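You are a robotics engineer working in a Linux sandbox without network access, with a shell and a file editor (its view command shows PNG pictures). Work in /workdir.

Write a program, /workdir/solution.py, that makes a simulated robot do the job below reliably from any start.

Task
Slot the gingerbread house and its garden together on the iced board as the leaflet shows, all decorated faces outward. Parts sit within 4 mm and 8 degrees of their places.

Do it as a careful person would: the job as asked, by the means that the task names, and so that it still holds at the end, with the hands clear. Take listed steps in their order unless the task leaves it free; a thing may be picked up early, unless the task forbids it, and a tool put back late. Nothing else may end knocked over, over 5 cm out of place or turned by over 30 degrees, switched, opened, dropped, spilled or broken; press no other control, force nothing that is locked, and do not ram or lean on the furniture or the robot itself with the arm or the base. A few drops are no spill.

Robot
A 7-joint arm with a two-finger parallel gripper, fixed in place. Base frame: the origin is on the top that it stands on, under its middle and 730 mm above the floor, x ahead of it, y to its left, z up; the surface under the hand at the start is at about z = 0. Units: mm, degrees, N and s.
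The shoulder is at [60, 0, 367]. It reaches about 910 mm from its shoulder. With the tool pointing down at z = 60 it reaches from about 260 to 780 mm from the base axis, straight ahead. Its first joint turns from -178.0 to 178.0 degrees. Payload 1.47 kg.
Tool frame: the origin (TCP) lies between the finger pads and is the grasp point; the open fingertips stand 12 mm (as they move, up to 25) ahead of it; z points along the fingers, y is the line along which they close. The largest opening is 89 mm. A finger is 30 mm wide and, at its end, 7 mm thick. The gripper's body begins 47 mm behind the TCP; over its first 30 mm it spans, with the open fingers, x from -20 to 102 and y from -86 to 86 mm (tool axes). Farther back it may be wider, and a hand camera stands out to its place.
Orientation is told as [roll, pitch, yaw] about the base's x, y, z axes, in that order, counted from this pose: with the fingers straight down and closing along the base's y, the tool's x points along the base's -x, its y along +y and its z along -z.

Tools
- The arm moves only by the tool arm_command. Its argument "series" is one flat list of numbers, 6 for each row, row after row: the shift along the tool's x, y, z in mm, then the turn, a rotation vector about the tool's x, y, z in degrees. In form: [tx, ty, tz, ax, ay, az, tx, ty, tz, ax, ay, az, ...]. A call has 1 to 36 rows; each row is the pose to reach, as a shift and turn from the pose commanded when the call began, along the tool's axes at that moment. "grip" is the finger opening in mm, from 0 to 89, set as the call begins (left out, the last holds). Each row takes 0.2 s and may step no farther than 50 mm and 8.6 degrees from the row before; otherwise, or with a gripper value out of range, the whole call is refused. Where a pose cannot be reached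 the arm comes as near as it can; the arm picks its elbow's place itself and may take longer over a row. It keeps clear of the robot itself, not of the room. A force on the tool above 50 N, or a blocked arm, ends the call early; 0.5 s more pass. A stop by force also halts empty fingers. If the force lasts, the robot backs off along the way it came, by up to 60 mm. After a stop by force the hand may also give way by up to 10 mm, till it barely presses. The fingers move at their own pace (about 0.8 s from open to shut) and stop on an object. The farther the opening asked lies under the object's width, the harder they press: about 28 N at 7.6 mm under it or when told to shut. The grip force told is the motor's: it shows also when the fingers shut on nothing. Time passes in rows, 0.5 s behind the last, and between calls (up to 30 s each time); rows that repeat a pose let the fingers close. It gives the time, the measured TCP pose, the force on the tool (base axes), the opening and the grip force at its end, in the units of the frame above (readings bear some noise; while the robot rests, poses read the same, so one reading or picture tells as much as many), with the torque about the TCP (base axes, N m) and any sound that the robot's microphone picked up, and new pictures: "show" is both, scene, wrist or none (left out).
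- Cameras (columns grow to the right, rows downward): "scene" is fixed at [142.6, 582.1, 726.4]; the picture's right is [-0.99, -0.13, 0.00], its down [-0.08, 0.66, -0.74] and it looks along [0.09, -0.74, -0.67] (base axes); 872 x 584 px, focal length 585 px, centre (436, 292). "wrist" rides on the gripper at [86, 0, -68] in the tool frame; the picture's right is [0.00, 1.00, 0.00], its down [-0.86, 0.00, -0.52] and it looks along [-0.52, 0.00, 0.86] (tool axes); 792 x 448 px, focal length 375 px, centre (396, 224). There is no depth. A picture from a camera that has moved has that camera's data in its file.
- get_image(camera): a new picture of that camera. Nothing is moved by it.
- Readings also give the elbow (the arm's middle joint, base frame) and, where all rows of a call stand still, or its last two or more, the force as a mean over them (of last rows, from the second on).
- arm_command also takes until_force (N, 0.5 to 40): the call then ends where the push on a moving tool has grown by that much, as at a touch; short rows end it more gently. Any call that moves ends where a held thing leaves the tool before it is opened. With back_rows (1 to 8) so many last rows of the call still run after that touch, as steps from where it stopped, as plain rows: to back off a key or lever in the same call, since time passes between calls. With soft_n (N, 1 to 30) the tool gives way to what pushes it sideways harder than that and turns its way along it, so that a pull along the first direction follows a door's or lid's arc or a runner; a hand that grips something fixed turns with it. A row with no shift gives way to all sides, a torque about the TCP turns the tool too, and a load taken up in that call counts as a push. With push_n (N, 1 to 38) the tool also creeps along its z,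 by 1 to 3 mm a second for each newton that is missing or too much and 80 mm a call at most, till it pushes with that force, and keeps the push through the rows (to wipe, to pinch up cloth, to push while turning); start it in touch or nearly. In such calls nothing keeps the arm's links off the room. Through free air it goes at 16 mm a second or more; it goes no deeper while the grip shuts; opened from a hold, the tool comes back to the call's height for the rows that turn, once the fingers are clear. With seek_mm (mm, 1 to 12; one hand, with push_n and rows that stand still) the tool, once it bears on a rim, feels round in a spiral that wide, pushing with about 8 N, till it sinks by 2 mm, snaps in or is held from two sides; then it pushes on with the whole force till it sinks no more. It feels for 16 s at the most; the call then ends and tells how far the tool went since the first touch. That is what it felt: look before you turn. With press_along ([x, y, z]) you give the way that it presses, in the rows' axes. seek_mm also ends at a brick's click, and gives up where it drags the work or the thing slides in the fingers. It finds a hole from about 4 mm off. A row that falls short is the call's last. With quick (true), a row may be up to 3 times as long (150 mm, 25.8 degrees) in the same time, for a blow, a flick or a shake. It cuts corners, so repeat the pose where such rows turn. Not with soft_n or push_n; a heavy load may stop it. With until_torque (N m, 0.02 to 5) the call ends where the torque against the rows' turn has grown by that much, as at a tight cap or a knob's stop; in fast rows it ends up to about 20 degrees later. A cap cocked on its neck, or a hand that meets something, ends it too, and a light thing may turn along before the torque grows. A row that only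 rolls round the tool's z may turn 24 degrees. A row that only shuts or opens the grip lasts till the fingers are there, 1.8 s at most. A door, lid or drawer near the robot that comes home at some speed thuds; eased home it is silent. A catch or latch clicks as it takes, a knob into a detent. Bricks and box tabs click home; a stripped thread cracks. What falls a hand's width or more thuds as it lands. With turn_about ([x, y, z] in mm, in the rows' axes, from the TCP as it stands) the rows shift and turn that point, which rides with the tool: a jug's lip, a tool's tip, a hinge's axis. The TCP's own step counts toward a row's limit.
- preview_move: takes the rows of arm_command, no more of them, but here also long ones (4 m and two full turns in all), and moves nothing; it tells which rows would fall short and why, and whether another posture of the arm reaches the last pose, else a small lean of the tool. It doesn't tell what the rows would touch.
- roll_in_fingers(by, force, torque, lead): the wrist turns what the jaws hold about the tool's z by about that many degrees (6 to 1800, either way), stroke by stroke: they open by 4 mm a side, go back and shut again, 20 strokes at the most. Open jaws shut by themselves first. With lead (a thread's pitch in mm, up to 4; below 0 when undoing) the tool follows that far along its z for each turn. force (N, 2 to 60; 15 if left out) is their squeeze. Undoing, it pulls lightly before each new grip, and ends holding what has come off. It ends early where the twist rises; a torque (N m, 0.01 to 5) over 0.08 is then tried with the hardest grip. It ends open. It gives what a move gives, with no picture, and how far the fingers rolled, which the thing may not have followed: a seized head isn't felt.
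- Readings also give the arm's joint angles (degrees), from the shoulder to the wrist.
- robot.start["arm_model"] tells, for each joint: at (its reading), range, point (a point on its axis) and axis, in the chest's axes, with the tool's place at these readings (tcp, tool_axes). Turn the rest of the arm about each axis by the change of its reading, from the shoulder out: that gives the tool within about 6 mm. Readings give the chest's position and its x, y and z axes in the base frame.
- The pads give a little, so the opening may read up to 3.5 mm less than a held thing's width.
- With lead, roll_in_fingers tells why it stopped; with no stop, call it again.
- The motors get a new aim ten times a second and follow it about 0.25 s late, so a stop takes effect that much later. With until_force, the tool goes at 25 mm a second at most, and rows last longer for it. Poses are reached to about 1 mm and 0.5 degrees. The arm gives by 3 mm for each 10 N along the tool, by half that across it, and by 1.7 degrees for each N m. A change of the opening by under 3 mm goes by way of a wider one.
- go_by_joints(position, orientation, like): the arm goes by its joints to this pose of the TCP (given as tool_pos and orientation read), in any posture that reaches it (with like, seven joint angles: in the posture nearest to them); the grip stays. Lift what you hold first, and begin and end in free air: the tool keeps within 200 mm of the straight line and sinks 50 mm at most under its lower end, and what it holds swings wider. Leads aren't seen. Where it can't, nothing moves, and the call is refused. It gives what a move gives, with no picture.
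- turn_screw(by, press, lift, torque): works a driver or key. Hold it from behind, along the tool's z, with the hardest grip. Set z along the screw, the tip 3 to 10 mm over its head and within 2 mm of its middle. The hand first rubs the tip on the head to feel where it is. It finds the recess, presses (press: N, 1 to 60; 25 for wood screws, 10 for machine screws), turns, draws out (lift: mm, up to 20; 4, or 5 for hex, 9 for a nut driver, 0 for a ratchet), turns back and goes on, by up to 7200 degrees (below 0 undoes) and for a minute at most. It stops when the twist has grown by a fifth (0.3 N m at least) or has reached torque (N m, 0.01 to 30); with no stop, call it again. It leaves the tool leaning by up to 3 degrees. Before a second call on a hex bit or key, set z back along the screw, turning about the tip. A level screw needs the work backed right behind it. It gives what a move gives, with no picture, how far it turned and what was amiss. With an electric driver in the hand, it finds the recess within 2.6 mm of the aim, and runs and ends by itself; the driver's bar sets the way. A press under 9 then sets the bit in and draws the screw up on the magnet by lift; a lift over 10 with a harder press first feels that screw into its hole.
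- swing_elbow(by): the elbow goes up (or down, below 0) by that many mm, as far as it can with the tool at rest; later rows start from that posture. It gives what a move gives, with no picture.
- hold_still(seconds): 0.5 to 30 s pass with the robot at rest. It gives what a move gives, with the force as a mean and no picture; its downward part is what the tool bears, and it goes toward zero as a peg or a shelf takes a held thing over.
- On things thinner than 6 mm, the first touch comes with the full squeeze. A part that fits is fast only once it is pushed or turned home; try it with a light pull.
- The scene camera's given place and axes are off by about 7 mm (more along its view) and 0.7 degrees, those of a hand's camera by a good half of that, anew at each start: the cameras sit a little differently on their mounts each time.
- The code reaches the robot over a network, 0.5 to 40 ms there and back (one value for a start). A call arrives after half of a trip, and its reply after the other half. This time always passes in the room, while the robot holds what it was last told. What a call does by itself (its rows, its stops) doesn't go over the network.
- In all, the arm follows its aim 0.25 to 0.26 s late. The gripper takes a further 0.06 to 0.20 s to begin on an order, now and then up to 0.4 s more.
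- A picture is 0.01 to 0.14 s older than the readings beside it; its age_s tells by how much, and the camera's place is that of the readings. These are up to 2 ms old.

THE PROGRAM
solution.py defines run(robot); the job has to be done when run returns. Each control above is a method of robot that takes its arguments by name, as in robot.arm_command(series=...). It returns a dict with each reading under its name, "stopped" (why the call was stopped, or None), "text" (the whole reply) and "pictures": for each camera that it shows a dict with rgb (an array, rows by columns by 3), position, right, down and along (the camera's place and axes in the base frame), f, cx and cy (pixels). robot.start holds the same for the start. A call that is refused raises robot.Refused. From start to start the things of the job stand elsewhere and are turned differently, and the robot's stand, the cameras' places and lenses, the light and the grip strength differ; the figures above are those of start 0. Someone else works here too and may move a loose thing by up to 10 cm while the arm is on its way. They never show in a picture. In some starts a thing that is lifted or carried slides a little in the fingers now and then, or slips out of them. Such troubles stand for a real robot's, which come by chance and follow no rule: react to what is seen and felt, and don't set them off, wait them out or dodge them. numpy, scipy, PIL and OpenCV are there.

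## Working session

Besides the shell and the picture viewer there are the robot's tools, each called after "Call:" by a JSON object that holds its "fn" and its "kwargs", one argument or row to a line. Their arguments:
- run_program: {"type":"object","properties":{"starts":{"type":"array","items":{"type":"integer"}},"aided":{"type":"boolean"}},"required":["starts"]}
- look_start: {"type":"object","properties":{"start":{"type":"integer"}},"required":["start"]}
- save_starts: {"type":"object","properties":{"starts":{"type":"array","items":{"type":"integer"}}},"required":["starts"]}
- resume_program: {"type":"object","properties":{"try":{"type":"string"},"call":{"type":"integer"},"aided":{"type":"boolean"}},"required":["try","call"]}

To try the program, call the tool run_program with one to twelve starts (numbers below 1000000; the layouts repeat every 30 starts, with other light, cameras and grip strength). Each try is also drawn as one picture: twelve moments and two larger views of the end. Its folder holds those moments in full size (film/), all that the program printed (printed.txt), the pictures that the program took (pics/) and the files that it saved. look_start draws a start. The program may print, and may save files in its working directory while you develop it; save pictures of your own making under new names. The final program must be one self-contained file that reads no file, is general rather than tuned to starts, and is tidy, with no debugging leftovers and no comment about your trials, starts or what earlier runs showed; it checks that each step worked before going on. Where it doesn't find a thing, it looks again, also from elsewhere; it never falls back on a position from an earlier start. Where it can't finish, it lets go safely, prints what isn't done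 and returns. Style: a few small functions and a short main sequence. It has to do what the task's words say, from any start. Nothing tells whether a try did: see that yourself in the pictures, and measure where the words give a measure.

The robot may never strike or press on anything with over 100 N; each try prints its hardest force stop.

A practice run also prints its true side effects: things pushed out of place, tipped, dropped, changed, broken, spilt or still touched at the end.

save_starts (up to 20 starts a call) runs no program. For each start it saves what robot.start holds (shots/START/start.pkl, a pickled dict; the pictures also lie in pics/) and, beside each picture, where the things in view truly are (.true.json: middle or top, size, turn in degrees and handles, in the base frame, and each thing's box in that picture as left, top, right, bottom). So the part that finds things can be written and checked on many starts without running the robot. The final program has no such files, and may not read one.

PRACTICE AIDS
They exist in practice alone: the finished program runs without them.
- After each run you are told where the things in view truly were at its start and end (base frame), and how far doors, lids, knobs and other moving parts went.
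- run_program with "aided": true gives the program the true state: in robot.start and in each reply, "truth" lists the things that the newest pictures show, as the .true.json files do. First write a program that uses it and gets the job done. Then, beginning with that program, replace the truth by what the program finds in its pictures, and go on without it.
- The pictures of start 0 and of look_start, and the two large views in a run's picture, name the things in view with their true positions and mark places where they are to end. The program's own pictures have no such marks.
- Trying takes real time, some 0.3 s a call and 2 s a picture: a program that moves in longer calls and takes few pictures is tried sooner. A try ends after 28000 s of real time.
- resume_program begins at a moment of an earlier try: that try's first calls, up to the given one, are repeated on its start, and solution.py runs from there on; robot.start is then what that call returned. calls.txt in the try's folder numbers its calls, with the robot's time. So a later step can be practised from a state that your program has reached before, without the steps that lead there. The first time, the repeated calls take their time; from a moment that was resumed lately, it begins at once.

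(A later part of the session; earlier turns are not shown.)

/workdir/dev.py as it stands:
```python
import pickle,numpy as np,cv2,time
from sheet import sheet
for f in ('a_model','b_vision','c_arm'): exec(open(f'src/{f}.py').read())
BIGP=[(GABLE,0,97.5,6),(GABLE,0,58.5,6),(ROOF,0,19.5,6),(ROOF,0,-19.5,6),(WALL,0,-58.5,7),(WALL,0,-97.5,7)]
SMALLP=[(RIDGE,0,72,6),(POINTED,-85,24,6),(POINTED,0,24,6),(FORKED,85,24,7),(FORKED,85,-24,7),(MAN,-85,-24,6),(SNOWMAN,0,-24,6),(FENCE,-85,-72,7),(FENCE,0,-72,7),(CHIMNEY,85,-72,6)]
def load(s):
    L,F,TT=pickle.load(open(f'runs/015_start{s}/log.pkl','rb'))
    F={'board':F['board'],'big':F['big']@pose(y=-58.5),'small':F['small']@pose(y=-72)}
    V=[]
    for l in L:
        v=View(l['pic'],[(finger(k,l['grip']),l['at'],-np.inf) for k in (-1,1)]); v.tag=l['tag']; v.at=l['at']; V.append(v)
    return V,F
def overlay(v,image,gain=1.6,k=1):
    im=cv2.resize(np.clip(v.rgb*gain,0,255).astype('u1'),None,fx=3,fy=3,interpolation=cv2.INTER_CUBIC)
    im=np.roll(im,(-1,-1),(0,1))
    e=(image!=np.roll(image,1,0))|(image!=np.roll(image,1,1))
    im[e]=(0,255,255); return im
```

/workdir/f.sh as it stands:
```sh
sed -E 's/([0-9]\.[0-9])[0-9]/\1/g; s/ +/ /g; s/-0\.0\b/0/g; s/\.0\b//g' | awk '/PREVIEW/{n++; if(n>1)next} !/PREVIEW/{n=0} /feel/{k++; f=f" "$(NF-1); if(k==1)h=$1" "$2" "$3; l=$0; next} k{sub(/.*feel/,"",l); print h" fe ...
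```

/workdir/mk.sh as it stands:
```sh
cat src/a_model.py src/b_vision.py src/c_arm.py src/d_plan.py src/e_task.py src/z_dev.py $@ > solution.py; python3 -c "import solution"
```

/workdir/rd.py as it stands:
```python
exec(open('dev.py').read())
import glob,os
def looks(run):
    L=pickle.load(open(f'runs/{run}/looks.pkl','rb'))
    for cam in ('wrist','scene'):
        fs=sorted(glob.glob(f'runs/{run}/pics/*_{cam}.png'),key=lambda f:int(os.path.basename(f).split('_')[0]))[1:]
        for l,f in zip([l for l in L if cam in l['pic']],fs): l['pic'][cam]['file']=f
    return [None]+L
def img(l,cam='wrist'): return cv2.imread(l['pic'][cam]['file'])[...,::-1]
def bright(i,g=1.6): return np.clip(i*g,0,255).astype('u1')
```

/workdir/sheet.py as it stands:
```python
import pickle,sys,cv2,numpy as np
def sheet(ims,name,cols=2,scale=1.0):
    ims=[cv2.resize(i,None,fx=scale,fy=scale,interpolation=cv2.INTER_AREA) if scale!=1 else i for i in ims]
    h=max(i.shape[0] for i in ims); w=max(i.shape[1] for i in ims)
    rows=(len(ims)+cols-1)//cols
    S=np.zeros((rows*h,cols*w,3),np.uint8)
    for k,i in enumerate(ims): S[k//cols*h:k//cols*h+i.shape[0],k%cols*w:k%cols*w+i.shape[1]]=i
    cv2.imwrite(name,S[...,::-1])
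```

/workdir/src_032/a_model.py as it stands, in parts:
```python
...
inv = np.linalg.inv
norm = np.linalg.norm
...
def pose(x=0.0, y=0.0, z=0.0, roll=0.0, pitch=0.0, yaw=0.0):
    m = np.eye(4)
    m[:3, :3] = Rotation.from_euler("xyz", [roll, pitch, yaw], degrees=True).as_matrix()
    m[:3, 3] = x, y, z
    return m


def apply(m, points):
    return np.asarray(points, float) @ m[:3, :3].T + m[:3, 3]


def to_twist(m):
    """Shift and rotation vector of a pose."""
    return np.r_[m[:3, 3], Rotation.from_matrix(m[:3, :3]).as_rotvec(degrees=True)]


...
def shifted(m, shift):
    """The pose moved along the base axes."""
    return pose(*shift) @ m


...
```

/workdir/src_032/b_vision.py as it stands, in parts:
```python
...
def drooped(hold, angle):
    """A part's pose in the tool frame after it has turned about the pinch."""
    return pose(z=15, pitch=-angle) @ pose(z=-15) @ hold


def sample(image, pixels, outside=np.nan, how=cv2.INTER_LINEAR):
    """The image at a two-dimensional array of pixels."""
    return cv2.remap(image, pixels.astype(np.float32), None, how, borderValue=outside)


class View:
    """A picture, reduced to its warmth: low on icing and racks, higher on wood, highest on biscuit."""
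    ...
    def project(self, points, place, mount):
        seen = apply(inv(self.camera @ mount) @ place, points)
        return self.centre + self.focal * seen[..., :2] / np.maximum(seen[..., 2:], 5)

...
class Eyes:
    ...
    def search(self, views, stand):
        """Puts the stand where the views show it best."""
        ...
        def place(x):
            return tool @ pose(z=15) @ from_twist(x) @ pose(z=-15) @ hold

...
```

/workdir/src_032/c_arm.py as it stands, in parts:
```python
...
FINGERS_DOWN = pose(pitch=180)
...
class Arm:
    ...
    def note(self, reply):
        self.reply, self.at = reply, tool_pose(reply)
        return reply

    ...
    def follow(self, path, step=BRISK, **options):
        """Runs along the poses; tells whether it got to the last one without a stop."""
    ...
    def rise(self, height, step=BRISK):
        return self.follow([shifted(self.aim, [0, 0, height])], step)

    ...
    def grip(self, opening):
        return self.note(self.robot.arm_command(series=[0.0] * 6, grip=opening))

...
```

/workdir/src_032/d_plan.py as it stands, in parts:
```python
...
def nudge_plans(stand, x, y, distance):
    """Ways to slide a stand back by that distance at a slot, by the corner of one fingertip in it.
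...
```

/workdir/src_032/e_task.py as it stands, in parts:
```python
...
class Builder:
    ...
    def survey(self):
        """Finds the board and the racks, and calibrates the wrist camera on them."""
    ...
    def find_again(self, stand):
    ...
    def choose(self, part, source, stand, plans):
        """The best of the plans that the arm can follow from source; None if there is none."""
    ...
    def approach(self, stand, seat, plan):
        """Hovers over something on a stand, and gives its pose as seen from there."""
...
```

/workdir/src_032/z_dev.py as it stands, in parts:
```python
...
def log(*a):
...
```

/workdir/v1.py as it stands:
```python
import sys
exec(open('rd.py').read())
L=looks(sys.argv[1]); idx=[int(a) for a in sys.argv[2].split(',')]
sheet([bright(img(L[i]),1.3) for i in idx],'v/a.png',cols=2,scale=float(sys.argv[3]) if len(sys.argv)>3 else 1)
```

```bash
cd /workdir && python3 v1.py runs/032_start44 65,67 1; ls runs/032_start44/film
```

```text
00_0s.png
01_41s.png
02_91s.png
03_131s.png
04_208s.png
05_299s.png
06_464s.png
07_637s.png
08_789s.png
09_930s.png
10_1149s.png
11_1282s.pngTraceback (most recent call last):
  File "/workdir/v1.py", line 3, in <module>
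    L=looks(sys.argv[1]); idx=[int(a) for a in sys.argv[2].split(',')]
  File "<string>", line 4, in looks
FileNotFoundError: [Errno 2] No such file or directory: 'runs/runs/032_start44/looks.pkl'
```

View /workdir/v/a.png

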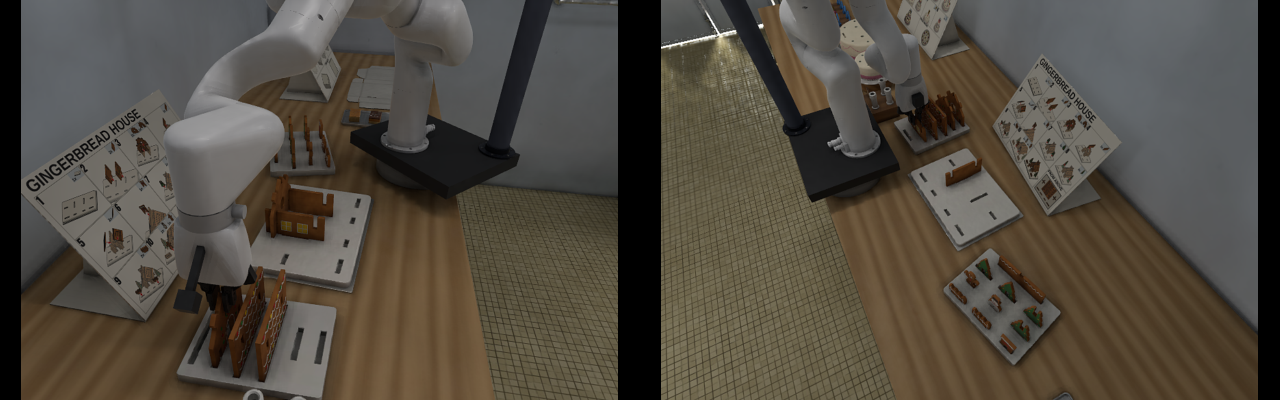

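```bash
cd /workdir && python3 v1.py 032_start44 65,67 1 && python3 - <<'E'
import cv2,numpy as np
a=cv2.imread('v/a.png'); b=cv2.imread('runs/032_start44/film/08_789s.png'); c=cv2.imread('runs/032_start44/film/09_930s.png'); print(a.shape,b.shape)
bc=np.hstack([b,c]); bc=cv2.resize(bc,(a.shape[1],int(bc.shape[0]*a.shape[1]/bc.shape[1])))
cv2.imwrite('v/a.png',np.vstack([a,bc]))
E
```

```text
(448, 1584, 3) (400, 640, 3)
```

View /workdir/v/a.png

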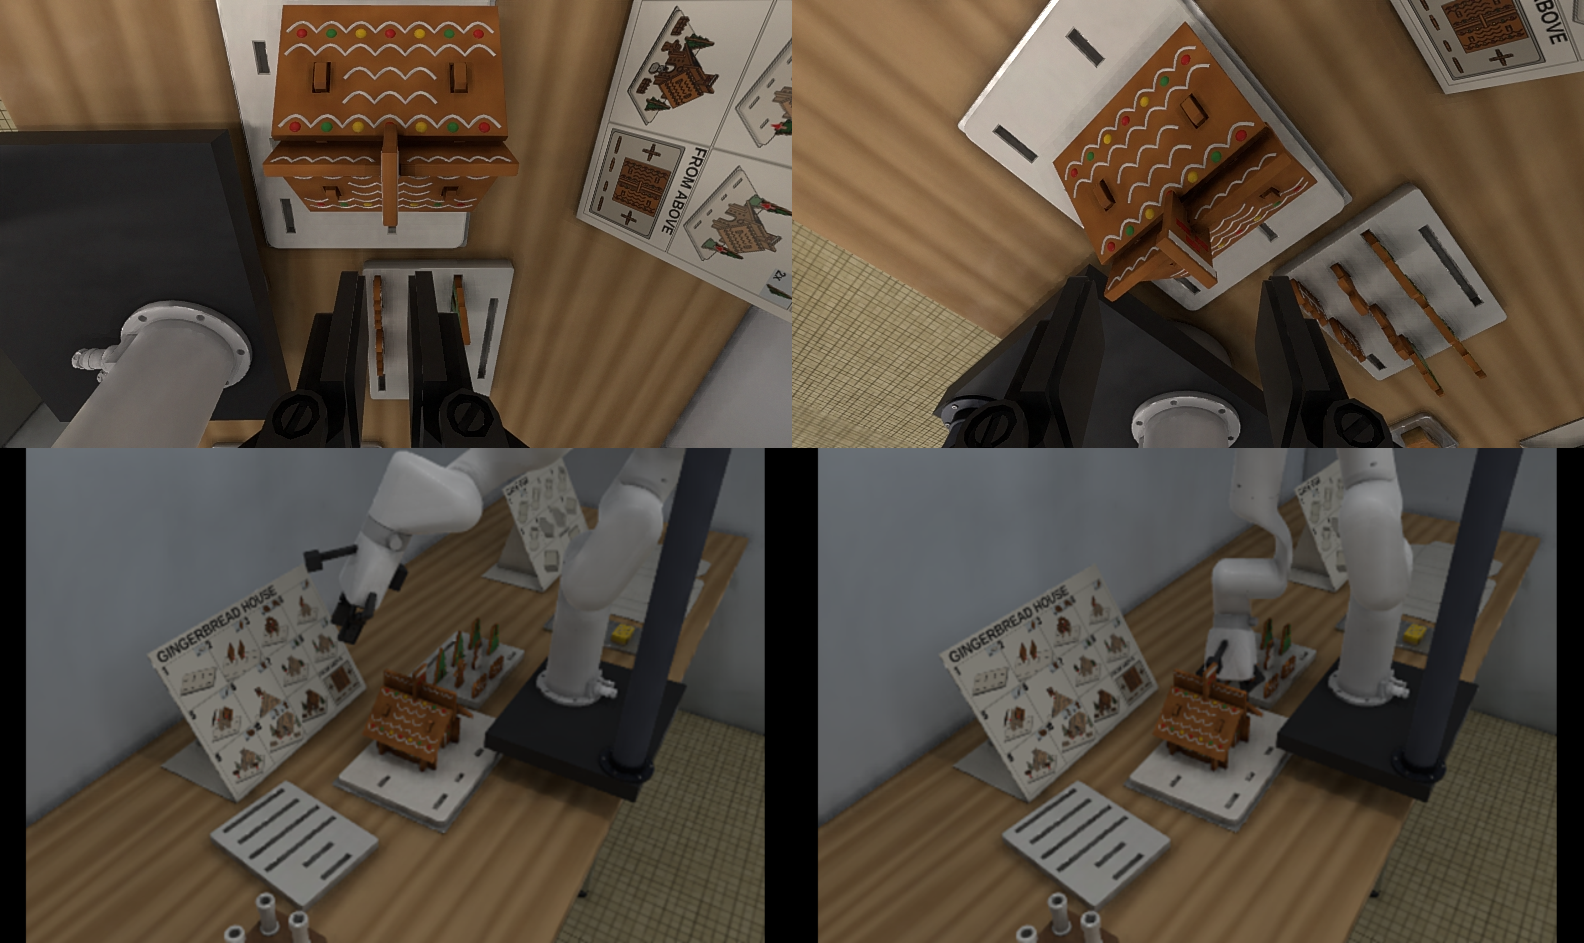

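```bash
cd /workdir && cat > src/x_tip.py <<'E'

def _run(robot):
    b=Builder(robot); arm=b.arm; b.survey(); st=b.board
    def touch(t,deep=14):
        arm.follow([shifted(t,[0,0,8])],10,until_force=4)
        arm.follow([shifted(t,[0,0,-deep])],0.8,until_force=3)
        F=np.mean([arm.note(robot.arm_command(series=[0.]*6))['contact_force'] for _ in range(2)],axis=0)
        return arm.at[2,3]-t[2,3],F
    x=122
    plan=b.choose(st,st.place,st,nudge_plans(st,x,30,10))
    b.approach(st,pose(),plan)
    side=plan.grasp
    for op,lean,roll in ((15,0,0),(50,0,0),(89,0,0),(50,0,-10),(50,25,0),(50,25,-10),(50,15,-10),(50,35,-10)):
        arm.grip(op); w=arm.reply['grip_width']
        corner=pose(x+7,-10 if op<80 else 75,st.top,roll=roll)@pose(pitch=lean)
        flip=0 if abs(to_twist(inv(plan.grasp)@pose()@FINGERS_DOWN)[5])<90 else 180
        t=st.place@corner@pose(-15,-w/2-3.5 if not roll else -w/2-7,25,yaw=flip)@FINGERS_DOWN
        arm.follow([shifted(t,[0,0,30])],20)
        log('touch',op,w,lean,roll,*touch(t,22))
        arm.rise(40,20)
    for lean,roll in ((25,-10),(0,-10),(15,-10)):
        arm.grip(50); w=arm.reply['grip_width']
        corner=pose(x+(15 if lean==0 else 9),30-.7,st.top,roll=roll)@pose(pitch=lean)
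        t=st.place@corner@pose(-15,-w/2-3.5,21,yaw=flip)@FINGERS_DOWN
        arm.follow([shifted(t,[0,0,30])],20); arm.follow([shifted(t,[0,0,8])],10)
        arm.follow([t@inv(st.place@corner)@inv(inv(st.place@corner))],1,until_force=3) if False else None
        way=st.place[:3,:3]@[0,-.18,-1]
        arm.follow([shifted(t,way*22)],0.8,until_force=3)
        log('slot',lean,roll,arm.at[2,3]-t[2,3],arm.reply['contact_force'])
        before=st.place
        arm.follow([shifted(arm.at,-way*2)])
        for k in range(3):
            arm.follow([shifted(arm.aim,st.place[:3,1]*4)],2,until_force=35); log('  push',arm.reply['contact_force'],arm.reply['grip_width'],arm.reply['grip_force'])
        arm.follow([shifted(arm.aim,-st.place[:3,1]*1.5),shifted(arm.aim,-way*20-st.place[:3,1]*1.5)],2); arm.rise(80)
        b.find_again(st)
        log('moved',to_twist(inv(before)@st.place)[[0,1,5]],apply(inv(before)@st.place,[x,30,0])[:2]-[x,30])
        b.approach(st,pose(),plan)
E
sh mk.sh src/x_tip.py
```

```text
(no output)
```

Call:
{"fn": "run_program", "kwargs": {
  "starts": [14,7]
}}

```text
start 14: the program ran to its end; ended at 239 s after 177 calls; force stops 0; side effects: none; picture: runs/034_start14/film.png
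truly, at the start (base frame, mm): iced board middle [241.0, 220.0, 10.0], turned -91.0 degrees; ridge biscuit middle [395.0, -92.0, 36.0], turned -90.0 degrees; door gable middle [386.0, 526.0, 63.0], turned -98.0 degrees; window gable middle [425.0, 520.0, 63.0], turned -98.0 degrees; chimney biscuit middle [250.0, -176.0, 36.0], turned -90.0 degrees; gingerbread man middle [299.0, -7.0, 44.0], turned -90.0 degrees; snowman biscuit middle [299.0, -92.0, 45.0], turned -90.0 degrees; wall biscuit middle [232.0, 548.0, 43.0], turned -98.0 degrees; roof biscuit middle [309.0, 537.0, 56.0], turned -98.0 degrees; forked tree biscuit middle [298.0, -177.0, 47.0], turned -90.0 degrees; pointed tree biscuit middle [347.0, -7.0, 51.0], turned -90.0 degrees; fence biscuit middle [251.0, -6.0, 30.0], turned -90.0 degrees; wall biscuit middle [270.0, 542.0, 43.0], turned -98.0 degrees; roof biscuit middle [347.0, 531.0, 56.0], turned -98.0 degrees; forked tree biscuit middle [346.0, -177.0, 47.0], turned -90.0 degrees; pointed tree biscuit middle [347.0, -92.0, 51.0], turned -90.0 degrees
truly, at the end (base frame, mm): iced board middle [241.0, 220.0, 10.0], turned -91.0 degrees; ridge biscuit middle [395.0, -92.0, 36.0], turned -90.0 degrees; door gable middle [386.0, 526.0, 63.0], turned -98.0 degrees; window gable middle [425.0, 520.0, 63.0], turned -98.0 degrees; chimney biscuit middle [250.0, -176.0, 36.0], turned -90.0 degrees; gingerbread man middle [299.0, -7.0, 44.0], turned -90.0 degrees; snowman biscuit middle [299.0, -92.0, 45.0], turned -90.0 degrees; wall biscuit middle [232.0, 548.0, 43.0], turned -98.0 degrees; roof biscuit middle [309.0, 537.0, 56.0], turned -98.0 degrees; forked tree biscuit middle [298.0, -177.0, 47.0], turned -90.0 degrees; pointed tree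 biscuit middle [347.0, -7.0, 51.0], turned -90.0 degrees; fence biscuit middle [251.0, -6.0, 30.0], turned -90.0 degrees; wall biscuit middle [270.0, 542.0, 43.0], turned -98.0 degrees; roof biscuit middle [347.0, 531.0, 56.0], turned -98.0 degrees; forked tree biscuit middle [346.0, -177.0, 47.0], turned -90.0 degrees; pointed tree biscuit middle [347.0, -92.0, 51.0], turned -90.0 degrees
cpu 17 clock 239.2 last:  239.2 c176 #16   sight board 0.98 [-0.03 0.12 -0.15]

start 7: the program ran to its end; ended at 244 s after 177 calls; force stops 0; side effects: none; picture: runs/034_start7/film.png
truly, at the start (base frame, mm): iced board middle [262.0, 235.0, 10.0], turned -98.0 degrees; ridge biscuit middle [324.0, -82.0, 36.0], turned -67.0 degrees; door gable middle [282.0, 534.0, 63.0], turned -103.0 degrees; window gable middle [320.0, 525.0, 63.0], turned -103.0 degrees; chimney biscuit middle [224.0, -217.0, 36.0], turned -67.0 degrees; gingerbread man middle [203.0, -41.0, 44.0], turned -67.0 degrees; snowman biscuit middle [236.0, -120.0, 45.0], turned -67.0 degrees; wall biscuit middle [130.0, 570.0, 43.0], turned -103.0 degrees; roof biscuit middle [206.0, 552.0, 56.0], turned -103.0 degrees; forked tree biscuit middle [269.0, -198.0, 47.0], turned -67.0 degrees; pointed tree biscuit middle [247.0, -23.0, 51.0], turned -67.0 degrees; wall biscuit middle [168.0, 561.0, 43.0], turned -103.0 degrees; roof biscuit middle [244.0, 543.0, 56.0], turned -103.0 degrees; forked tree biscuit middle [313.0, -179.0, 47.0], turned -67.0 degrees; pointed tree biscuit middle [280.0, -101.0, 51.0], turned -67.0 degrees; fence biscuit middle [192.0, -138.0, 30.0], turned -67.0 degrees
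truly, at the end (base frame, mm): iced board middle [262.0, 235.0, 10.0], turned -98.0 degrees; ridge biscuit middle [324.0, -82.0, 36.0], turned -67.0 degrees; door gable middle [282.0, 534.0, 63.0], turned -103.0 degrees; window gable middle [320.0, 525.0, 63.0], turned -103.0 degrees; chimney biscuit middle [224.0, -217.0, 36.0], turned -67.0 degrees; gingerbread man middle [203.0, -41.0, 44.0], turned -67.0 degrees; snowman biscuit middle [236.0, -120.0, 45.0], turned -67.0 degrees; wall biscuit middle [130.0, 570.0, 43.0], turned -103.0 degrees; roof biscuit middle [206.0, 552.0, 56.0], turned -103.0 degrees; forked tree biscuit middle [269.0, -198.0, 47.0], turned -67.0 degrees; pointed tree biscuit middle [247.0, -23.0, 51.0], turned -67.0 degrees; fence biscuit middle [159.0, -60.0, 30.0], turned -67.0 degrees; wall biscuit middle [168.0, 561.0, 43.0], turned -103.0 degrees; roof biscuit middle [244.0, 543.0, 56.0], turned -103.0 degrees; forked tree biscuit middle [313.0, -179.0, 47.0], turned -67.0 degrees; pointed tree biscuit middle [280.0, -101.0, 51.0], turned -67.0 degrees
cpu 17 clock 243.6 last:  243.6 c176 #16   sight board 0.98 [0.07 0.32 -0.04]
```

```bash
cd /workdir && for s in 14 7; do grep -v -E "sight" runs/034_start$s/log.txt | cut -c1-120; done
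```

```text
  12.3 c10 #3   REFUSED go_by_joints it found no way there; nothing moved
  58.9 c42 #9 survey [2.00 -1.76 4.48 0.09 -0.16 0.26] [0.90 0.90 0.92]
  58.9 c44 #9 board plan 0 lean [-25.00 -10.00]
  78.9 c57 #10 touch 15 14.90 0 0 0.30 [-0.10 -0.60 0.10]
  81.6 c61 #10   SHORT arm_command [68.10 8.60 -52.60 177.20 -70.90 -7.00 -2.30] arm can: row 3 (row 3: the arm would me
  83.0 c62 #10   SHORT arm_command [68.30 9.40 -52.60 177.00 -70.70 -7.70 -2.30] arm can: row 5 (row 5: the arm would me
  85.9 c64 #10 touch 50 49.70 0 0 16.90 [-0.20 0.30 -0.10]
  99.1 c71 #10 touch 89 88.90 0 0 -12.80 [-1.05 -0.35 0.65]
 109.0 c78 #10 touch 50 49.60 0 -10 -2.34 [-0.40 0.55 1.40]
 113.1 c82 #10   SHORT arm_command [-68.90 31.70 38.90 165.90 -144.20 -2.70 22.90] arm can: row 2 (row 2: the arm would 
 114.1 c83 #10   SHORT arm_command [-68.80 32.00 38.60 165.70 -144.30 -2.40 22.80] arm can: row 5 (row 5: the arm would 
 117.1 c85 #10 touch 50 49.60 25 0 19.70 [-0.20 0.20 -0.45]
 117.1 c86 #10   SHORT arm_command [-70.60 26.50 41.90 167.30 -142.50 -6.50 23.30] arm can: row 1 (row 1: the arm would 
 126.0 c92 #10 touch 50 49.60 25 -10 -1.98 [-0.55 -0.40 0.95]
 135.1 c99 #10 touch 50 49.60 15 -10 -2.33 [-0.15 0.05 -0.45]
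 139.4 c104 #10   SHORT arm_command [-49.80 41.00 14.90 154.80 -136.20 -18.60 12.50] m can: row 13 (row 13: the arm woul
 143.9 c106 #10 touch 50 49.60 35 -10 1.34 [-0.25 -0.45 -0.50]
 151.7 c111 #10 slot 25 -10 -3.30 [0.80 0.90 -0.10]
 153.5 c113 #10   push [-2.00 -0.20 0.20] 49.20 0.00
 154.7 c114 #10   push [-3.60 1.90 -0.90] 49.20 0.00
 155.8 c115 #10   push [0.00 -0.20 2.20] 50.50 0.00
 170.4 c123 #11   find again board 1.00 [-0.10 -0.20 0.13]
 170.4 c123 #11 moved [-0.10 -0.20 0.13] [-0.17 0.09]
 186.1 c134 #12 slot 0 -10 -3.50 [2.20 -0.20 0.70]
 187.8 c136 #12   push [-1.40 1.60 -0.80] 49.30 0.10
 188.7 c137 #12   push [-4.50 2.30 -1.70] 49.30 0.00
 189.6 c138 #12   push [-3.60 0.70 -1.90] 49.30 0.00
 200.1 c146 #13   find again board 0.99 [-0.08 -0.31 0.15]
 200.1 c146 #13 moved [-0.08 -0.31 0.15] [-0.16 0.00]
 216.0 c157 #14 slot 15 -10 -4.61 [0.70 -0.50 0.30]
 217.9 c159 #14   push [-2.90 -1.20 -1.30] 49.30 0.10
 218.8 c160 #14   push [-3.90 -0.20 -2.10] 49.30 0.10
 219.7 c161 #14   push [-2.20 0.60 0.50] 50.10 0.00
 231.2 c169 #15   find again board 1.00 [0.16 0.10 0.27]
 231.2 c169 #15 moved [0.16 0.10 0.27] [0.02 0.68]
  13.7 c10 #3   REFUSED go_by_joints it found no way there; nothing moved
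  60.9 c42 #9 survey [-0.24 0.53 0.93 -0.10 -0.22 0.12] [0.90 0.92 0.90]
  60.9 c44 #9 board plan 0 lean [-25.00 -10.00]
  80.7 c57 #10 touch 15 15.00 0 0 0.20 [0.00 -0.20 0.00]
  84.2 c61 #10   SHORT arm_command [62.80 9.50 -38.90 176.30 -56.80 -7.10 -0.80] arm can: row 3 (row 3: the arm would me
  85.6 c62 #10   SHORT arm_command [62.80 9.50 -38.90 176.30 -56.70 -7.00 -0.80] arm can: row 5 (row 5: the arm would me
  88.6 c64 #10 touch 50 50.10 0 0 13.60 [-0.65 -0.60 -0.35]
 101.2 c71 #10 touch 89 88.70 0 0 -12.40 [0.30 0.55 0.65]
 111.3 c78 #10 touch 50 49.40 0 -10 -2.62 [-0.10 -0.15 1.30]
 115.8 c82 #10   SHORT arm_command [94.70 -41.60 -134.00 171.90 -131.70 11.30 8.30] arm can: row 2 (row 2: the arm would
 116.9 c83 #10   SHORT arm_command [94.80 -42.00 -134.20 171.80 -131.90 11.60 8.30] arm can: row 4 (row 4: the arm would
 119.6 c85 #10 touch 50 49.50 25 0 18.70 [0.10 0.20 0.50]
 128.9 c92 #10 touch 50 49.70 25 -10 -2.29 [-0.40 -0.20 0.80]
 137.9 c99 #10 touch 50 49.90 15 -10 -2.55 [0.10 -0.15 0.50]
 142.0 c104 #10   SHORT arm_command [114.90 -45.70 -152.60 158.30 -141.60 -8.30 21.80] m can: row 12 (row 12: the arm wo
 146.4 c106 #10 touch 50 49.50 35 -10 1.95 [0.10 -0.20 -0.10]
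 153.4 c111 #10 slot 25 -10 -0.14 [-0.20 -0.30 1.00]
 155.1 c113 #10   push [-1.10 0.50 1.60] 49.70 0.00
 156.7 c114 #10   push [-0.30 0.00 0.10] 50.30 0.10
 157.8 c115 #10   push [0.00 0.10 1.10] 50.30 0.10
 175.1 c123 #11   find again board 0.96 [-0.21 0.09 0.07]
 175.1 c123 #11 moved [-0.21 0.09 0.07] [-0.24 0.24]
 189.5 c134 #12 slot 0 -10 -0.78 [1.40 0.60 -0.40]
 191.1 c136 #12   push [0.20 -0.70 0.10] 49.60 0.10
 192.2 c137 #12   push [-1.30 0.50 0.70] 49.60 0.00
 193.2 c138 #12   push [0.30 0.50 -0.30] 50.10 0.10
 203.4 c146 #13   find again board 0.96 [-0.06 -0.05 0.05]
 203.4 c146 #13 moved [-0.06 -0.05 0.05] [-0.08 0.05]
 219.3 c157 #14 slot 15 -10 -4.72 [1.20 -0.70 0.30]
 221.1 c159 #14   push [-2.60 -0.30 -0.10] 49.70 0.10
 222.0 c160 #14   push [-0.90 -0.20 0.30] 50.10 0.10
 222.9 c161 #14   push [0.00 1.40 2.50] 50.40 0.10
 234.7 c169 #15   find again board 0.97 [-0.06 -0.53 0.02]
 234.7 c169 #15 moved [-0.06 -0.53 0.02] [-0.07 -0.49]
```

```bash
cd /workdir && for s in 30 37 39 44 49 51; do echo == $s; grep -B1 -A3 -E " droop " runs/032_start$s/log.txt | grep -E "held|droop|hook|feel" | head -8| sh f.sh 110; done; python3 v1.py 032_start30 55,57,59,39 0.9
```

```text
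== 30
 408.9 c286 #43 held true[-0.4 0.7 -1.2] yaw 1 tilt 60 [-0.9 -0.3 1.5 -0.3 -0.2 0.3] 0.7 F 4.3
 408.9 c287 #43 droop true[-0.8 0.7 4.3] yaw -3 tilt 60 -4.5
 419.5 c294 #44 hook true[-1.4 0.7 0.6] yaw -0 tilt 52 True 4.3 3.8
423.9 c296 #44 feel x2: 12 15 last [-0.4 0.3] 15 30
 586.8 c407 #56 held true[0.8 1.1 -12.3] yaw -8 tilt 62 [0 -0.1 0 0.2 0.3 -0.4] 0.9 F 4.4
 586.8 c408 #56 droop true[3.2 1.1 9] yaw 7 tilt 62 -16.2
 597.5 c415 #57 hook true[2.7 -5.4 2.4] yaw -2 tilt 53 False 4.7 6.8
== 37
 459.4 c326 #43 held true[-0.9 0.5 -0.2] yaw -0 tilt 60 [1.9 -0.6 -2.9 -0.3 2 0.2] 0.3 F 4.3
 459.4 c327 #43 droop true[-1.2 0.5 4.9] yaw -4 tilt 60 -4.1
 470.1 c334 #44 hook true[-1.1 -0.9 0] yaw 1 tilt 53 True 4.6 4
473.4 c336 #44 feel x2: 8 9 last [-0.4 0.3] 9 30
 606.1 c418 #56 held true[0.2 0.8 -1.1] yaw -0 tilt 60 [0 -0.3 0 0.1 0.3 -0.3] 0.6 F 4.4
 606.1 c419 #56 droop true[0.5 0.8 3.9] yaw 3 tilt 60 -4
 616.8 c426 #57 hook true[0.3 0.5 -0.1] yaw -0 tilt 52 True 4.5 4.1
== 39
 454.8 c298 #43 held true[-0.7 0.9 7.1] yaw -7 tilt 60 [-0.8 -0.1 -1.4 -0.3 3.6 0.7] 0.9 F 4.3
 454.8 c299 #43 droop true[-0.6 0.9 2.9] yaw -4 tilt 60 3.2
 465.7 c306 #44 hook true[-1 0.7 -1] yaw -0 tilt 51 True 4.6 4.4
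469 c308 #44 feel x2: 7 6 last [-0.4 0.3] 6 30
 608 c468 #56 held true[1.5 1.3 -7.4] yaw 5 tilt 61 [-0.8 -0.4 1.2 -0.5 -7.7 0.5] 0.7 F 4.6
 608 c469 #56 droop true[0.1 1.3 2] yaw -2 tilt 61 -7.7
 619.1 c476 #57 hook true[0.2 0 0.1] yaw -0 tilt 52 True 4.2 4.3
== 44
 497.8 c357 #43 held true[-0.5 1 -2.5] yaw 1 tilt 61 [-1 -0.1 1.8 -0.3 -0.6 0.4] 0.7 F 4.2
 497.8 c358 #43 droop true[-1 1 3.4] yaw -3 tilt 61 -4.7
 508.7 c365 #44 hook true[-0.6 0 0.3] yaw -1 tilt 52 True 4.5 4.1
512.8 c367 #44 feel x2: 11 7 last [-0.4 0.3] 7 31
 628.6 c439 #56 held true[0.6 1.2 -7.6] yaw -6 tilt 61 [0 0 0 0 0 0] 0.5 F 4.4
 628.6 c440 #56 droop true[2 1.2 4.4] yaw 3 tilt 61 -9.3
 639.6 c447 #57 hook true[1.1 -0.2 0.7] yaw -0 tilt 52 True 4.2 4.2
== 49
 437.7 c302 #43 held true[-1.5 0.9 -4.8] yaw 4 tilt 61 [-1.5 -0.1 2.8 -0.2 0.2 0.2] 0.7 F 3.6
 437.7 c303 #43 droop true[-2.3 0.9 7.3] yaw -5 tilt 61 -9.3
 448.4 c310 #44 hook true[-2.2 -4.6 2.6] yaw 1 tilt 53 False 4.4 6.3
 452.6 c313 #45 held true[-2.3 0.5 1.3] yaw -1 tilt 60 [-0.6 -0.4 0.7 -0.5 -0.5 0.2] 0.5 F 3.9
 452.6 c314 #45 droop true[-2.4 0.5 6.7] yaw -5 tilt 60 -13.5
 463.3 c321 #46 hook true[-2.7 -0.1 0.9] yaw -0 tilt 52 True 4.3 4.2
468.9 c323 #46 feel x2: 21 19
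== 51
 452.4 c312 #43 held true[-0.3 1 -1.3] yaw 0 tilt 60 [0 -0.6 0.1 0 2.3 0.3] 0.6 F 4.5
 452.4 c313 #43 droop true[-0.6 1 2.7] yaw -3 tilt 60 -3.4
 463.1 c320 #44 hook true[-0.4 0.5 -0.4] yaw 0 tilt 52 True 4.5 4.6
466.2 c322 #44 feel x2: 8 9 last [-0.4 0.3] 9 30
1184.2 c1130 #76 held true[-0.5 0.8 -11.7] yaw -8 tilt 62 [0 -0.4 0 0.5 -0.1 -0.4] 1 F 4.7
1184.2 c1131 #76 droop true[1.7 0.8 3.4] yaw 3 tilt 62 -12.2
1194.9 c1138 #77 hook true[1.4 0.4 3.9] yaw 3 tilt 51 True 4.2 3.9
```

View /workdir/v/a.png

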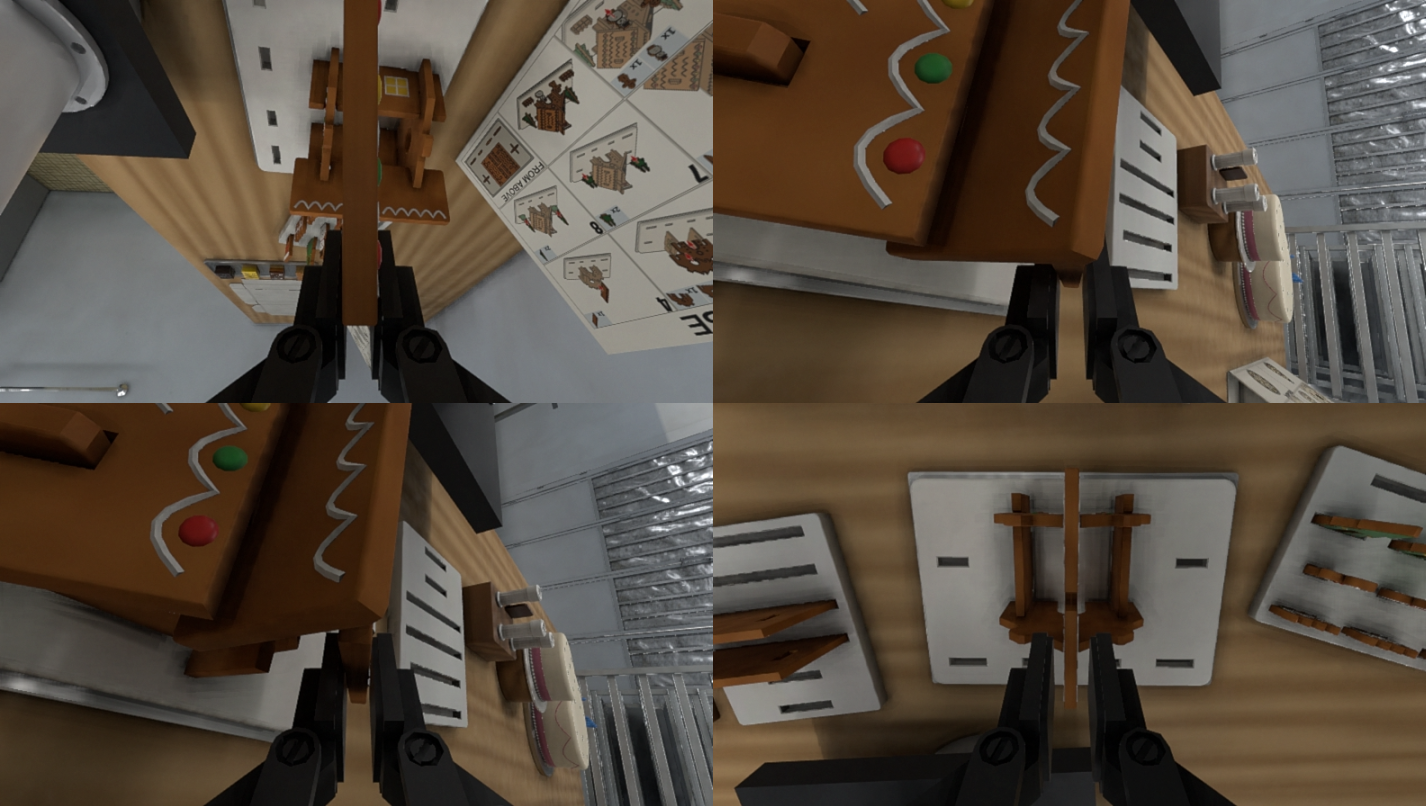

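```bash
cd /workdir && cat rd.py; python3 - <<'E'
import re,glob
for f in sorted(glob.glob('runs/0[23][289]*/log.txt')):
    if not re.search('028|029|032',f): continue
    part='';out=[];n=0
    for l in open(f):
        m=re.search(r'#\d+ (.*) plan \d',l)
        if m: part=m.group(1)
        m=re.search(r'#(\d+)\s+held true\[(.*?)\] yaw (\S+) tilt (\S+)',l)
        if m and 'roof' not in part:
            v=[float(x) for x in m.group(2).split()]; n+=1
            if max(map(abs,v))>2.0 or float(m.group(4))>2: out.append((part,m.group(1),v,m.group(4)))
    print(f[5:17],n,out[:8])
E
```

```text
exec(open('dev.py').read())
import glob,os
def looks(run):
    L=pickle.load(open(f'runs/{run}/looks.pkl','rb'))
    for cam in ('wrist','scene'):
        fs=sorted(glob.glob(f'runs/{run}/pics/*_{cam}.png'),key=lambda f:int(os.path.basename(f).split('_')[0]))[1:]
        for l,f in zip([l for l in L if cam in l['pic']],fs): l['pic'][cam]['file']=f
    return [None]+L
def img(l,cam='wrist'): return cv2.imread(l['pic'][cam]['file'])[...,::-1]
def bright(i,g=1.6): return np.clip(i*g,0,255).astype('u1')
028_start0/l 20 []
028_start16/ 4 []
028_start17/ 12 []
028_start19/ 20 []
028_start26/ 4 []
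028_start9/l 20 []
029_start0/l 2 [('door gable', '14', [-0.5, 0.2, 1.6], '61')]
029_start16/ 2 [('door gable', '14', [-0.9, -0.2, 0.8], '61')]
029_start17/ 2 [('door gable', '14', [0.0, -0.4, -0.6], '62')]
029_start19/ 2 [('door gable', '14', [-1.1, 0.4, 0.5], '62')]
029_start26/ 2 [('door gable', '14', [-1.2, 0.0, 2.1], '60')]
029_start9/l 2 [('door gable', '14', [0.7, 0.2, -0.3], '61')]
032_start30/ 20 []
032_start37/ 24 []
032_start39/ 52 []
032_start43/ 20 []
032_start44/ 24 []
032_start49/ 40 []
032_start51/ 35 []
032_start55/ 4 []
```

```bash
cd /workdir && cat dev.py | head -30; cat > t24.py <<'E'
import re,sys
exec(open('rd.py').read())
for f in ('a_model','b_vision'): exec(open(f'src/{f}.py').read())
def best(view,tool,holds,mount):
    corner=[(75*np.sign(inv(holds[0])[0,3]),y,100) for y in (-2,-1,0,1,2)]
    pixels=view.project([apply(h,corner) for h in holds],tool,mount)
    colours=np.log(sample(view.rgb,pixels,[np.nan]*3)+20).mean(axis=1)
    steps=np.nan_to_num(norm(colours[10:]-colours[:-10],axis=1))
    first=np.argmax(steps>0.2)
    return first+steps[first:first+15].argmax()+5,steps.max(),pixels
ims=[]
for run in ['032_start%d'%s for s in (30,37,39,43,44,49,51)]+['029_start%d'%s for s in ()]:
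    L=looks(run); lines=open(f'runs/{run}/log.txt').read().split('\n'); roof=False;k=0; corr=None
    for l in lines:
        if ' plan ' in l: roof='roof' in l; k=0
        m=re.search(r'#(\d+)\s+held true\[(.*?)\] yaw (\S+) tilt (\S+)',l)
        if m and roof:
            d=L[int(m.group(1))]; hold=d['load']; v=np.array([float(x) for x in m.group(2).split()])
            if hold is None or abs(inv(hold)[0,3])<60: continue
            k+=1
            p=dict(d['pic']['wrist']); p['rgb']=img(d); view=View(p); end=np.sign(inv(hold)[0,3])
            if k==1:
                S=np.arange(-10,10,.1); i,c,px=best(view,d['at'],[hold@pose(end*s) for s in S],d['mount'])
                corr=end*S[i]; print(run,m.group(1),'shift %.1f true %.1f contrast %.2f'%(corr,v[0],c),end=' ')
                x,y=px[i,2].astype(int); im=bright(p['rgb'],1.5).copy(); cv2.circle(im,(x,y),1,(0,255,0),-1); ims.append(im[240:440,300:500])
            if k==3:
                A=np.arange(25,-25,-.1); h=hold@pose(corr)
                i,c,_=best(view,d['at'],[drooped(h,a) for a in A],d['mount']); j,_,_=best(view,d['at'],[drooped(hold,a) for a in A],d['mount'])
                true=apply(hold,[v[0],0,50+v[2]]); new=drooped(h,A[i]); 
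                print('| droop %.1f old %.1f true %.1f'%(A[i],A[j],-np.degrees(v[2]/75)),'resid',np.round(apply(inv(new),true)-[0,0,50],1))
sheet(ims,'v/a.png',cols=6,scale=1.2)
E
python3 t24.py
```

```text
import pickle,numpy as np,cv2,time
from sheet import sheet
for f in ('a_model','b_vision','c_arm'): exec(open(f'src/{f}.py').read())
BIGP=[(GABLE,0,97.5,6),(GABLE,0,58.5,6),(ROOF,0,19.5,6),(ROOF,0,-19.5,6),(WALL,0,-58.5,7),(WALL,0,-97.5,7)]
SMALLP=[(RIDGE,0,72,6),(POINTED,-85,24,6),(POINTED,0,24,6),(FORKED,85,24,7),(FORKED,85,-24,7),(MAN,-85,-24,6),(SNOWMAN,0,-24,6),(FENCE,-85,-72,7),(FENCE,0,-72,7),(CHIMNEY,85,-72,6)]
def load(s):
    L,F,TT=pickle.load(open(f'runs/015_start{s}/log.pkl','rb'))
    F={'board':F['board'],'big':F['big']@pose(y=-58.5),'small':F['small']@pose(y=-72)}
    V=[]
    for l in L:
        v=View(l['pic'],[(finger(k,l['grip']),l['at'],-np.inf) for k in (-1,1)]); v.tag=l['tag']; v.at=l['at']; V.append(v)
    return V,F
def overlay(v,image,gain=1.6,k=1):
    im=cv2.resize(np.clip(v.rgb*gain,0,255).astype('u1'),None,fx=3,fy=3,interpolation=cv2.INTER_CUBIC)
    im=np.roll(im,(-1,-1),(0,1))
    e=(image!=np.roll(image,1,0))|(image!=np.roll(image,1,1))
    im[e]=(0,255,255); return im
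032_start30 41 shift 0.1 true -0.3 contrast 0.29 | droop 1.5 old 1.4 true 0.9 resid [-0.7  0.   0.7]
032_start30 54 shift 1.1 true 1.1 contrast 0.31 | droop 11.9 old 13.4 true 9.4 resid [ 2.  -0.   3.1]
032_start37 41 shift -0.1 true -0.9 contrast 0.42 | droop 0.9 old 1.1 true 0.2 resid [-0.9  0.   0.9]
032_start37 54 shift -1.1 true -0.6 contrast 0.32 | droop 2.5 old 1.0 true 0.8 resid [ 1.6 -0.   2. ]
032_start39 41 shift 0.6 true 0.5 contrast 0.80 | droop -5.5 old -6.4 true -5.4 resid [-1.   0.   0.2]
032_start39 54 shift 1.3 true 0.9 contrast 0.90 | droop 6.5 old 4.7 true 5.7 resid [-1.   0.   0.6]
032_start44 41 shift 0.7 true -0.4 contrast 0.33 | droop 2.6 old 1.6 true 1.9 resid [-1.5  0.   0.8]
032_start44 54 shift -0.8 true 0.2 contrast 0.26 | droop 7.5 old 6.5 true 5.8 resid [ 2.6 -0.   1.9]
032_start49 41 shift -0.1 true -1.1 contrast 0.34 | droop 6.3 old 6.4 true 3.7 resid [-2.1  0.   3.3]
032_start49 56 shift -1.3 true 0.1 contrast 0.28 | droop 9.1 old 7.3 true 7.2 resid [ 2.3 -0.   2.1]
032_start51 41 shift 0.4 true -0.1 contrast 0.46 | droop 0.7 old 0.2 true 1.0 resid [-0.8  0.  -0.4]
032_start51 74 shift -1.0 true 0.0 contrast 0.49 | droop 10.4 old 9.1 true 8.9 resid [ 2.5 -0.   1.3]
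```

View /workdir/v/a.png

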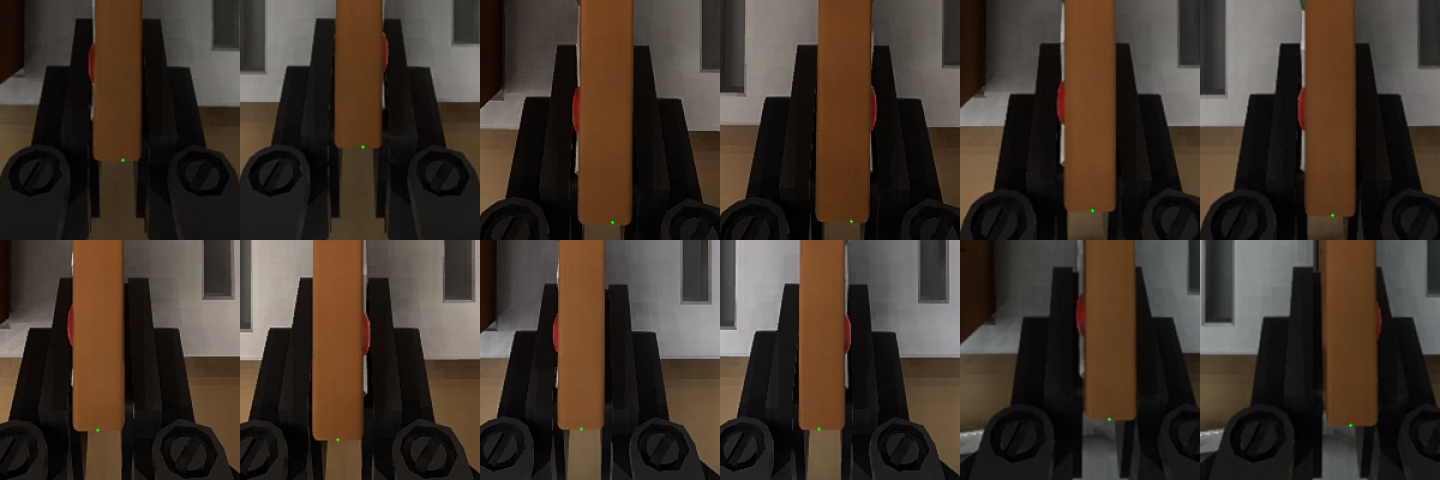

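```bash
cd /workdir && cat > t25.py <<'E'
exec(open('t24.py').read().split('ims=[]')[0])
C=[]
for run in ['032_start%d'%s for s in (30,37,39,43,44,49,51)]:
    L=looks(run); lines=open(f'runs/{run}/log.txt').read().split('\n'); roof=False;k=0
    for l in lines:
        if ' plan ' in l: roof='roof' in l; k=0
        m=re.search(r'#(\d+)\s+held true\[(.*?)\] yaw (\S+) tilt (\S+)',l)
        if m and roof:
            d=L[int(m.group(1))]; hold=d['load']; v=np.array([float(x) for x in m.group(2).split()])
            if hold is None or abs(inv(hold)[0,3])<60: continue
            k+=1
            p=dict(d['pic']['wrist']); p['rgb']=img(d); view=View(p)
            if k==1: ref=(view,d['at'],v,hold); vs=[v]
            if k==2: vs.append(v)
            if k==3: C.append((run,ref,(view,d['at'],v),d['mount'],vs))
A=np.arange(25,-25,-.1)
def ev(px,pz,show=False):
    R=[]
    for run,(v0,t0,tr0,hold),(v1,t1,tr1),mount,vs in C:
        end=np.sign(inv(hold)[0,3])
        def dr(a): return hold@pose(end*px,0,pz,pitch=-a*end)@pose(-end*px,0,-pz)
        H=[dr(a) for a in A] if 1 else 0
        a0=A[best(v0,t0,H,mount)[0]]; a1=A[best(v1,t1,H,mount)[0]]
        a=a1-a0; true=apply(hold,[tr1[0],0,50+tr1[2]]); r=apply(inv(dr(a)),true)-[0,0,50]
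        R.append([r[0]*end,r[2],(r[0]-tr0[0])*end,r[2]-tr0[2]])
        if show: print(run,end,'a0 %.1f a %.1f'%(a0,a),np.round(R[-1],1),np.round(vs,1).tolist(),tr1)
    return np.array(R)
for px,pz in ((71.4,56.4),(66,48),(66,52),(66,44),(62,48),(70,48),(70,44),(72,40)):
    R=ev(px,pz); print(px,pz,np.round(R.mean(0),2),np.round(R.std(0),2))
ev(66,48,True)
E
python3 t25.py
```

```text
71.4 56.4 [-1.09  1.42 -0.91  1.42] [0.92 1.02 0.58 1.02]
66 48 [-0.48  0.12 -0.3   0.12] [0.76 0.94 0.54 0.94]
66 52 [-0.77  0.57 -0.58  0.57] [0.78 0.78 0.47 0.78]
66 44 [-0.24 -0.22 -0.06 -0.22] [0.83 1.15 0.71 1.15]
62 48 [-0.5  -0.06 -0.32 -0.06] [0.76 1.01 0.55 1.01]
70 48 [-0.47  0.29 -0.29  0.29] [0.76 0.73 0.54 0.73]
70 44 [-0.24 -0.17 -0.06 -0.17] [0.83 1.01 0.7  1.01]
72 40 [-0.01 -0.21  0.18 -0.21] [0.94 1.33 0.86 1.33]
032_start30 1.0 a0 -0.2 a 1.3 [-0.4  0.3 -0.1  0.3] [[-0.3, 0.3, 0.0], [-0.5, -0.7, 0.3]] [-0.4  0.7 -1.2]
032_start30 -1.0 a0 1.2 a 10.2 [-1.6 -0.3 -0.5 -0.3] [[1.1, -0.2, -0.0], [1.0, 0.1, 0.1]] [  0.8   1.1 -12.3]
032_start37 1.0 a0 -0.0 a 0.9 [-0.9  0.9  0.   0.9] [[-0.9, -0.0, 0.0], [-0.9, -0.2, 1.1]] [-0.9  0.5 -0.2]
032_start37 -1.0 a0 -1.3 a 2.1 [-0.1  1.3 -0.7  1.3] [[-0.6, -0.4, -0.0], [0.4, -0.4, 0.7]] [ 0.2  0.8 -1.1]
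032_start39 1.0 a0 -0.6 a -5.0 [-1.2  1.3 -1.7  1.3] [[0.5, -0.4, 0.0], [-0.2, -0.1, -0.6]] [-0.7  0.9  7.1]
032_start39 1.0 a0 -1.6 a 5.3 [ 1.3 -1.4  0.4 -1.4] [[0.9, -0.0, 0.0], [0.8, 0.4, -0.7]] [ 1.5  1.3 -7.4]
032_start44 1.0 a0 -0.8 a 2.2 [-0.5  0.1 -0.1  0.1] [[-0.4, 0.5, -0.0], [-0.9, 0.3, 0.7]] [-0.5  1.  -2.5]
032_start44 -1.0 a0 -1.0 a 6.6 [-0.8  0.1 -0.6  0.1] [[0.2, -0.1, 0.0], [0.4, 0.3, -0.7]] [ 0.6  1.2 -7.6]
032_start49 1.0 a0 0.2 a 5.4 [-1.5  1.6 -0.4  1.6] [[-1.1, -0.2, 0.0], [-1.7, -0.7, -0.9]] [-1.5  0.9 -4.8]
032_start49 -1.0 a0 -1.6 a 7.8 [ 0.3 -0.5  0.4 -0.5] [[0.1, -0.1, 0.0], [-0.2, -0.2, -1.9]] [-0.7  1.1 -9.4]
032_start51 1.0 a0 -0.5 a 0.6 [-0.3 -0.6 -0.2 -0.6] [[-0.1, -0.4, -0.0], [-0.7, 0.4, 0.7]] [-0.3  1.  -1.3]
032_start51 -1.0 a0 -1.2 a 9.1 [-0.2 -1.2 -0.2 -1.2] [[0.0, -0.1, 0.0], [0.9, 0.7, 1.3]] [ -0.5   0.8 -11.7]
```

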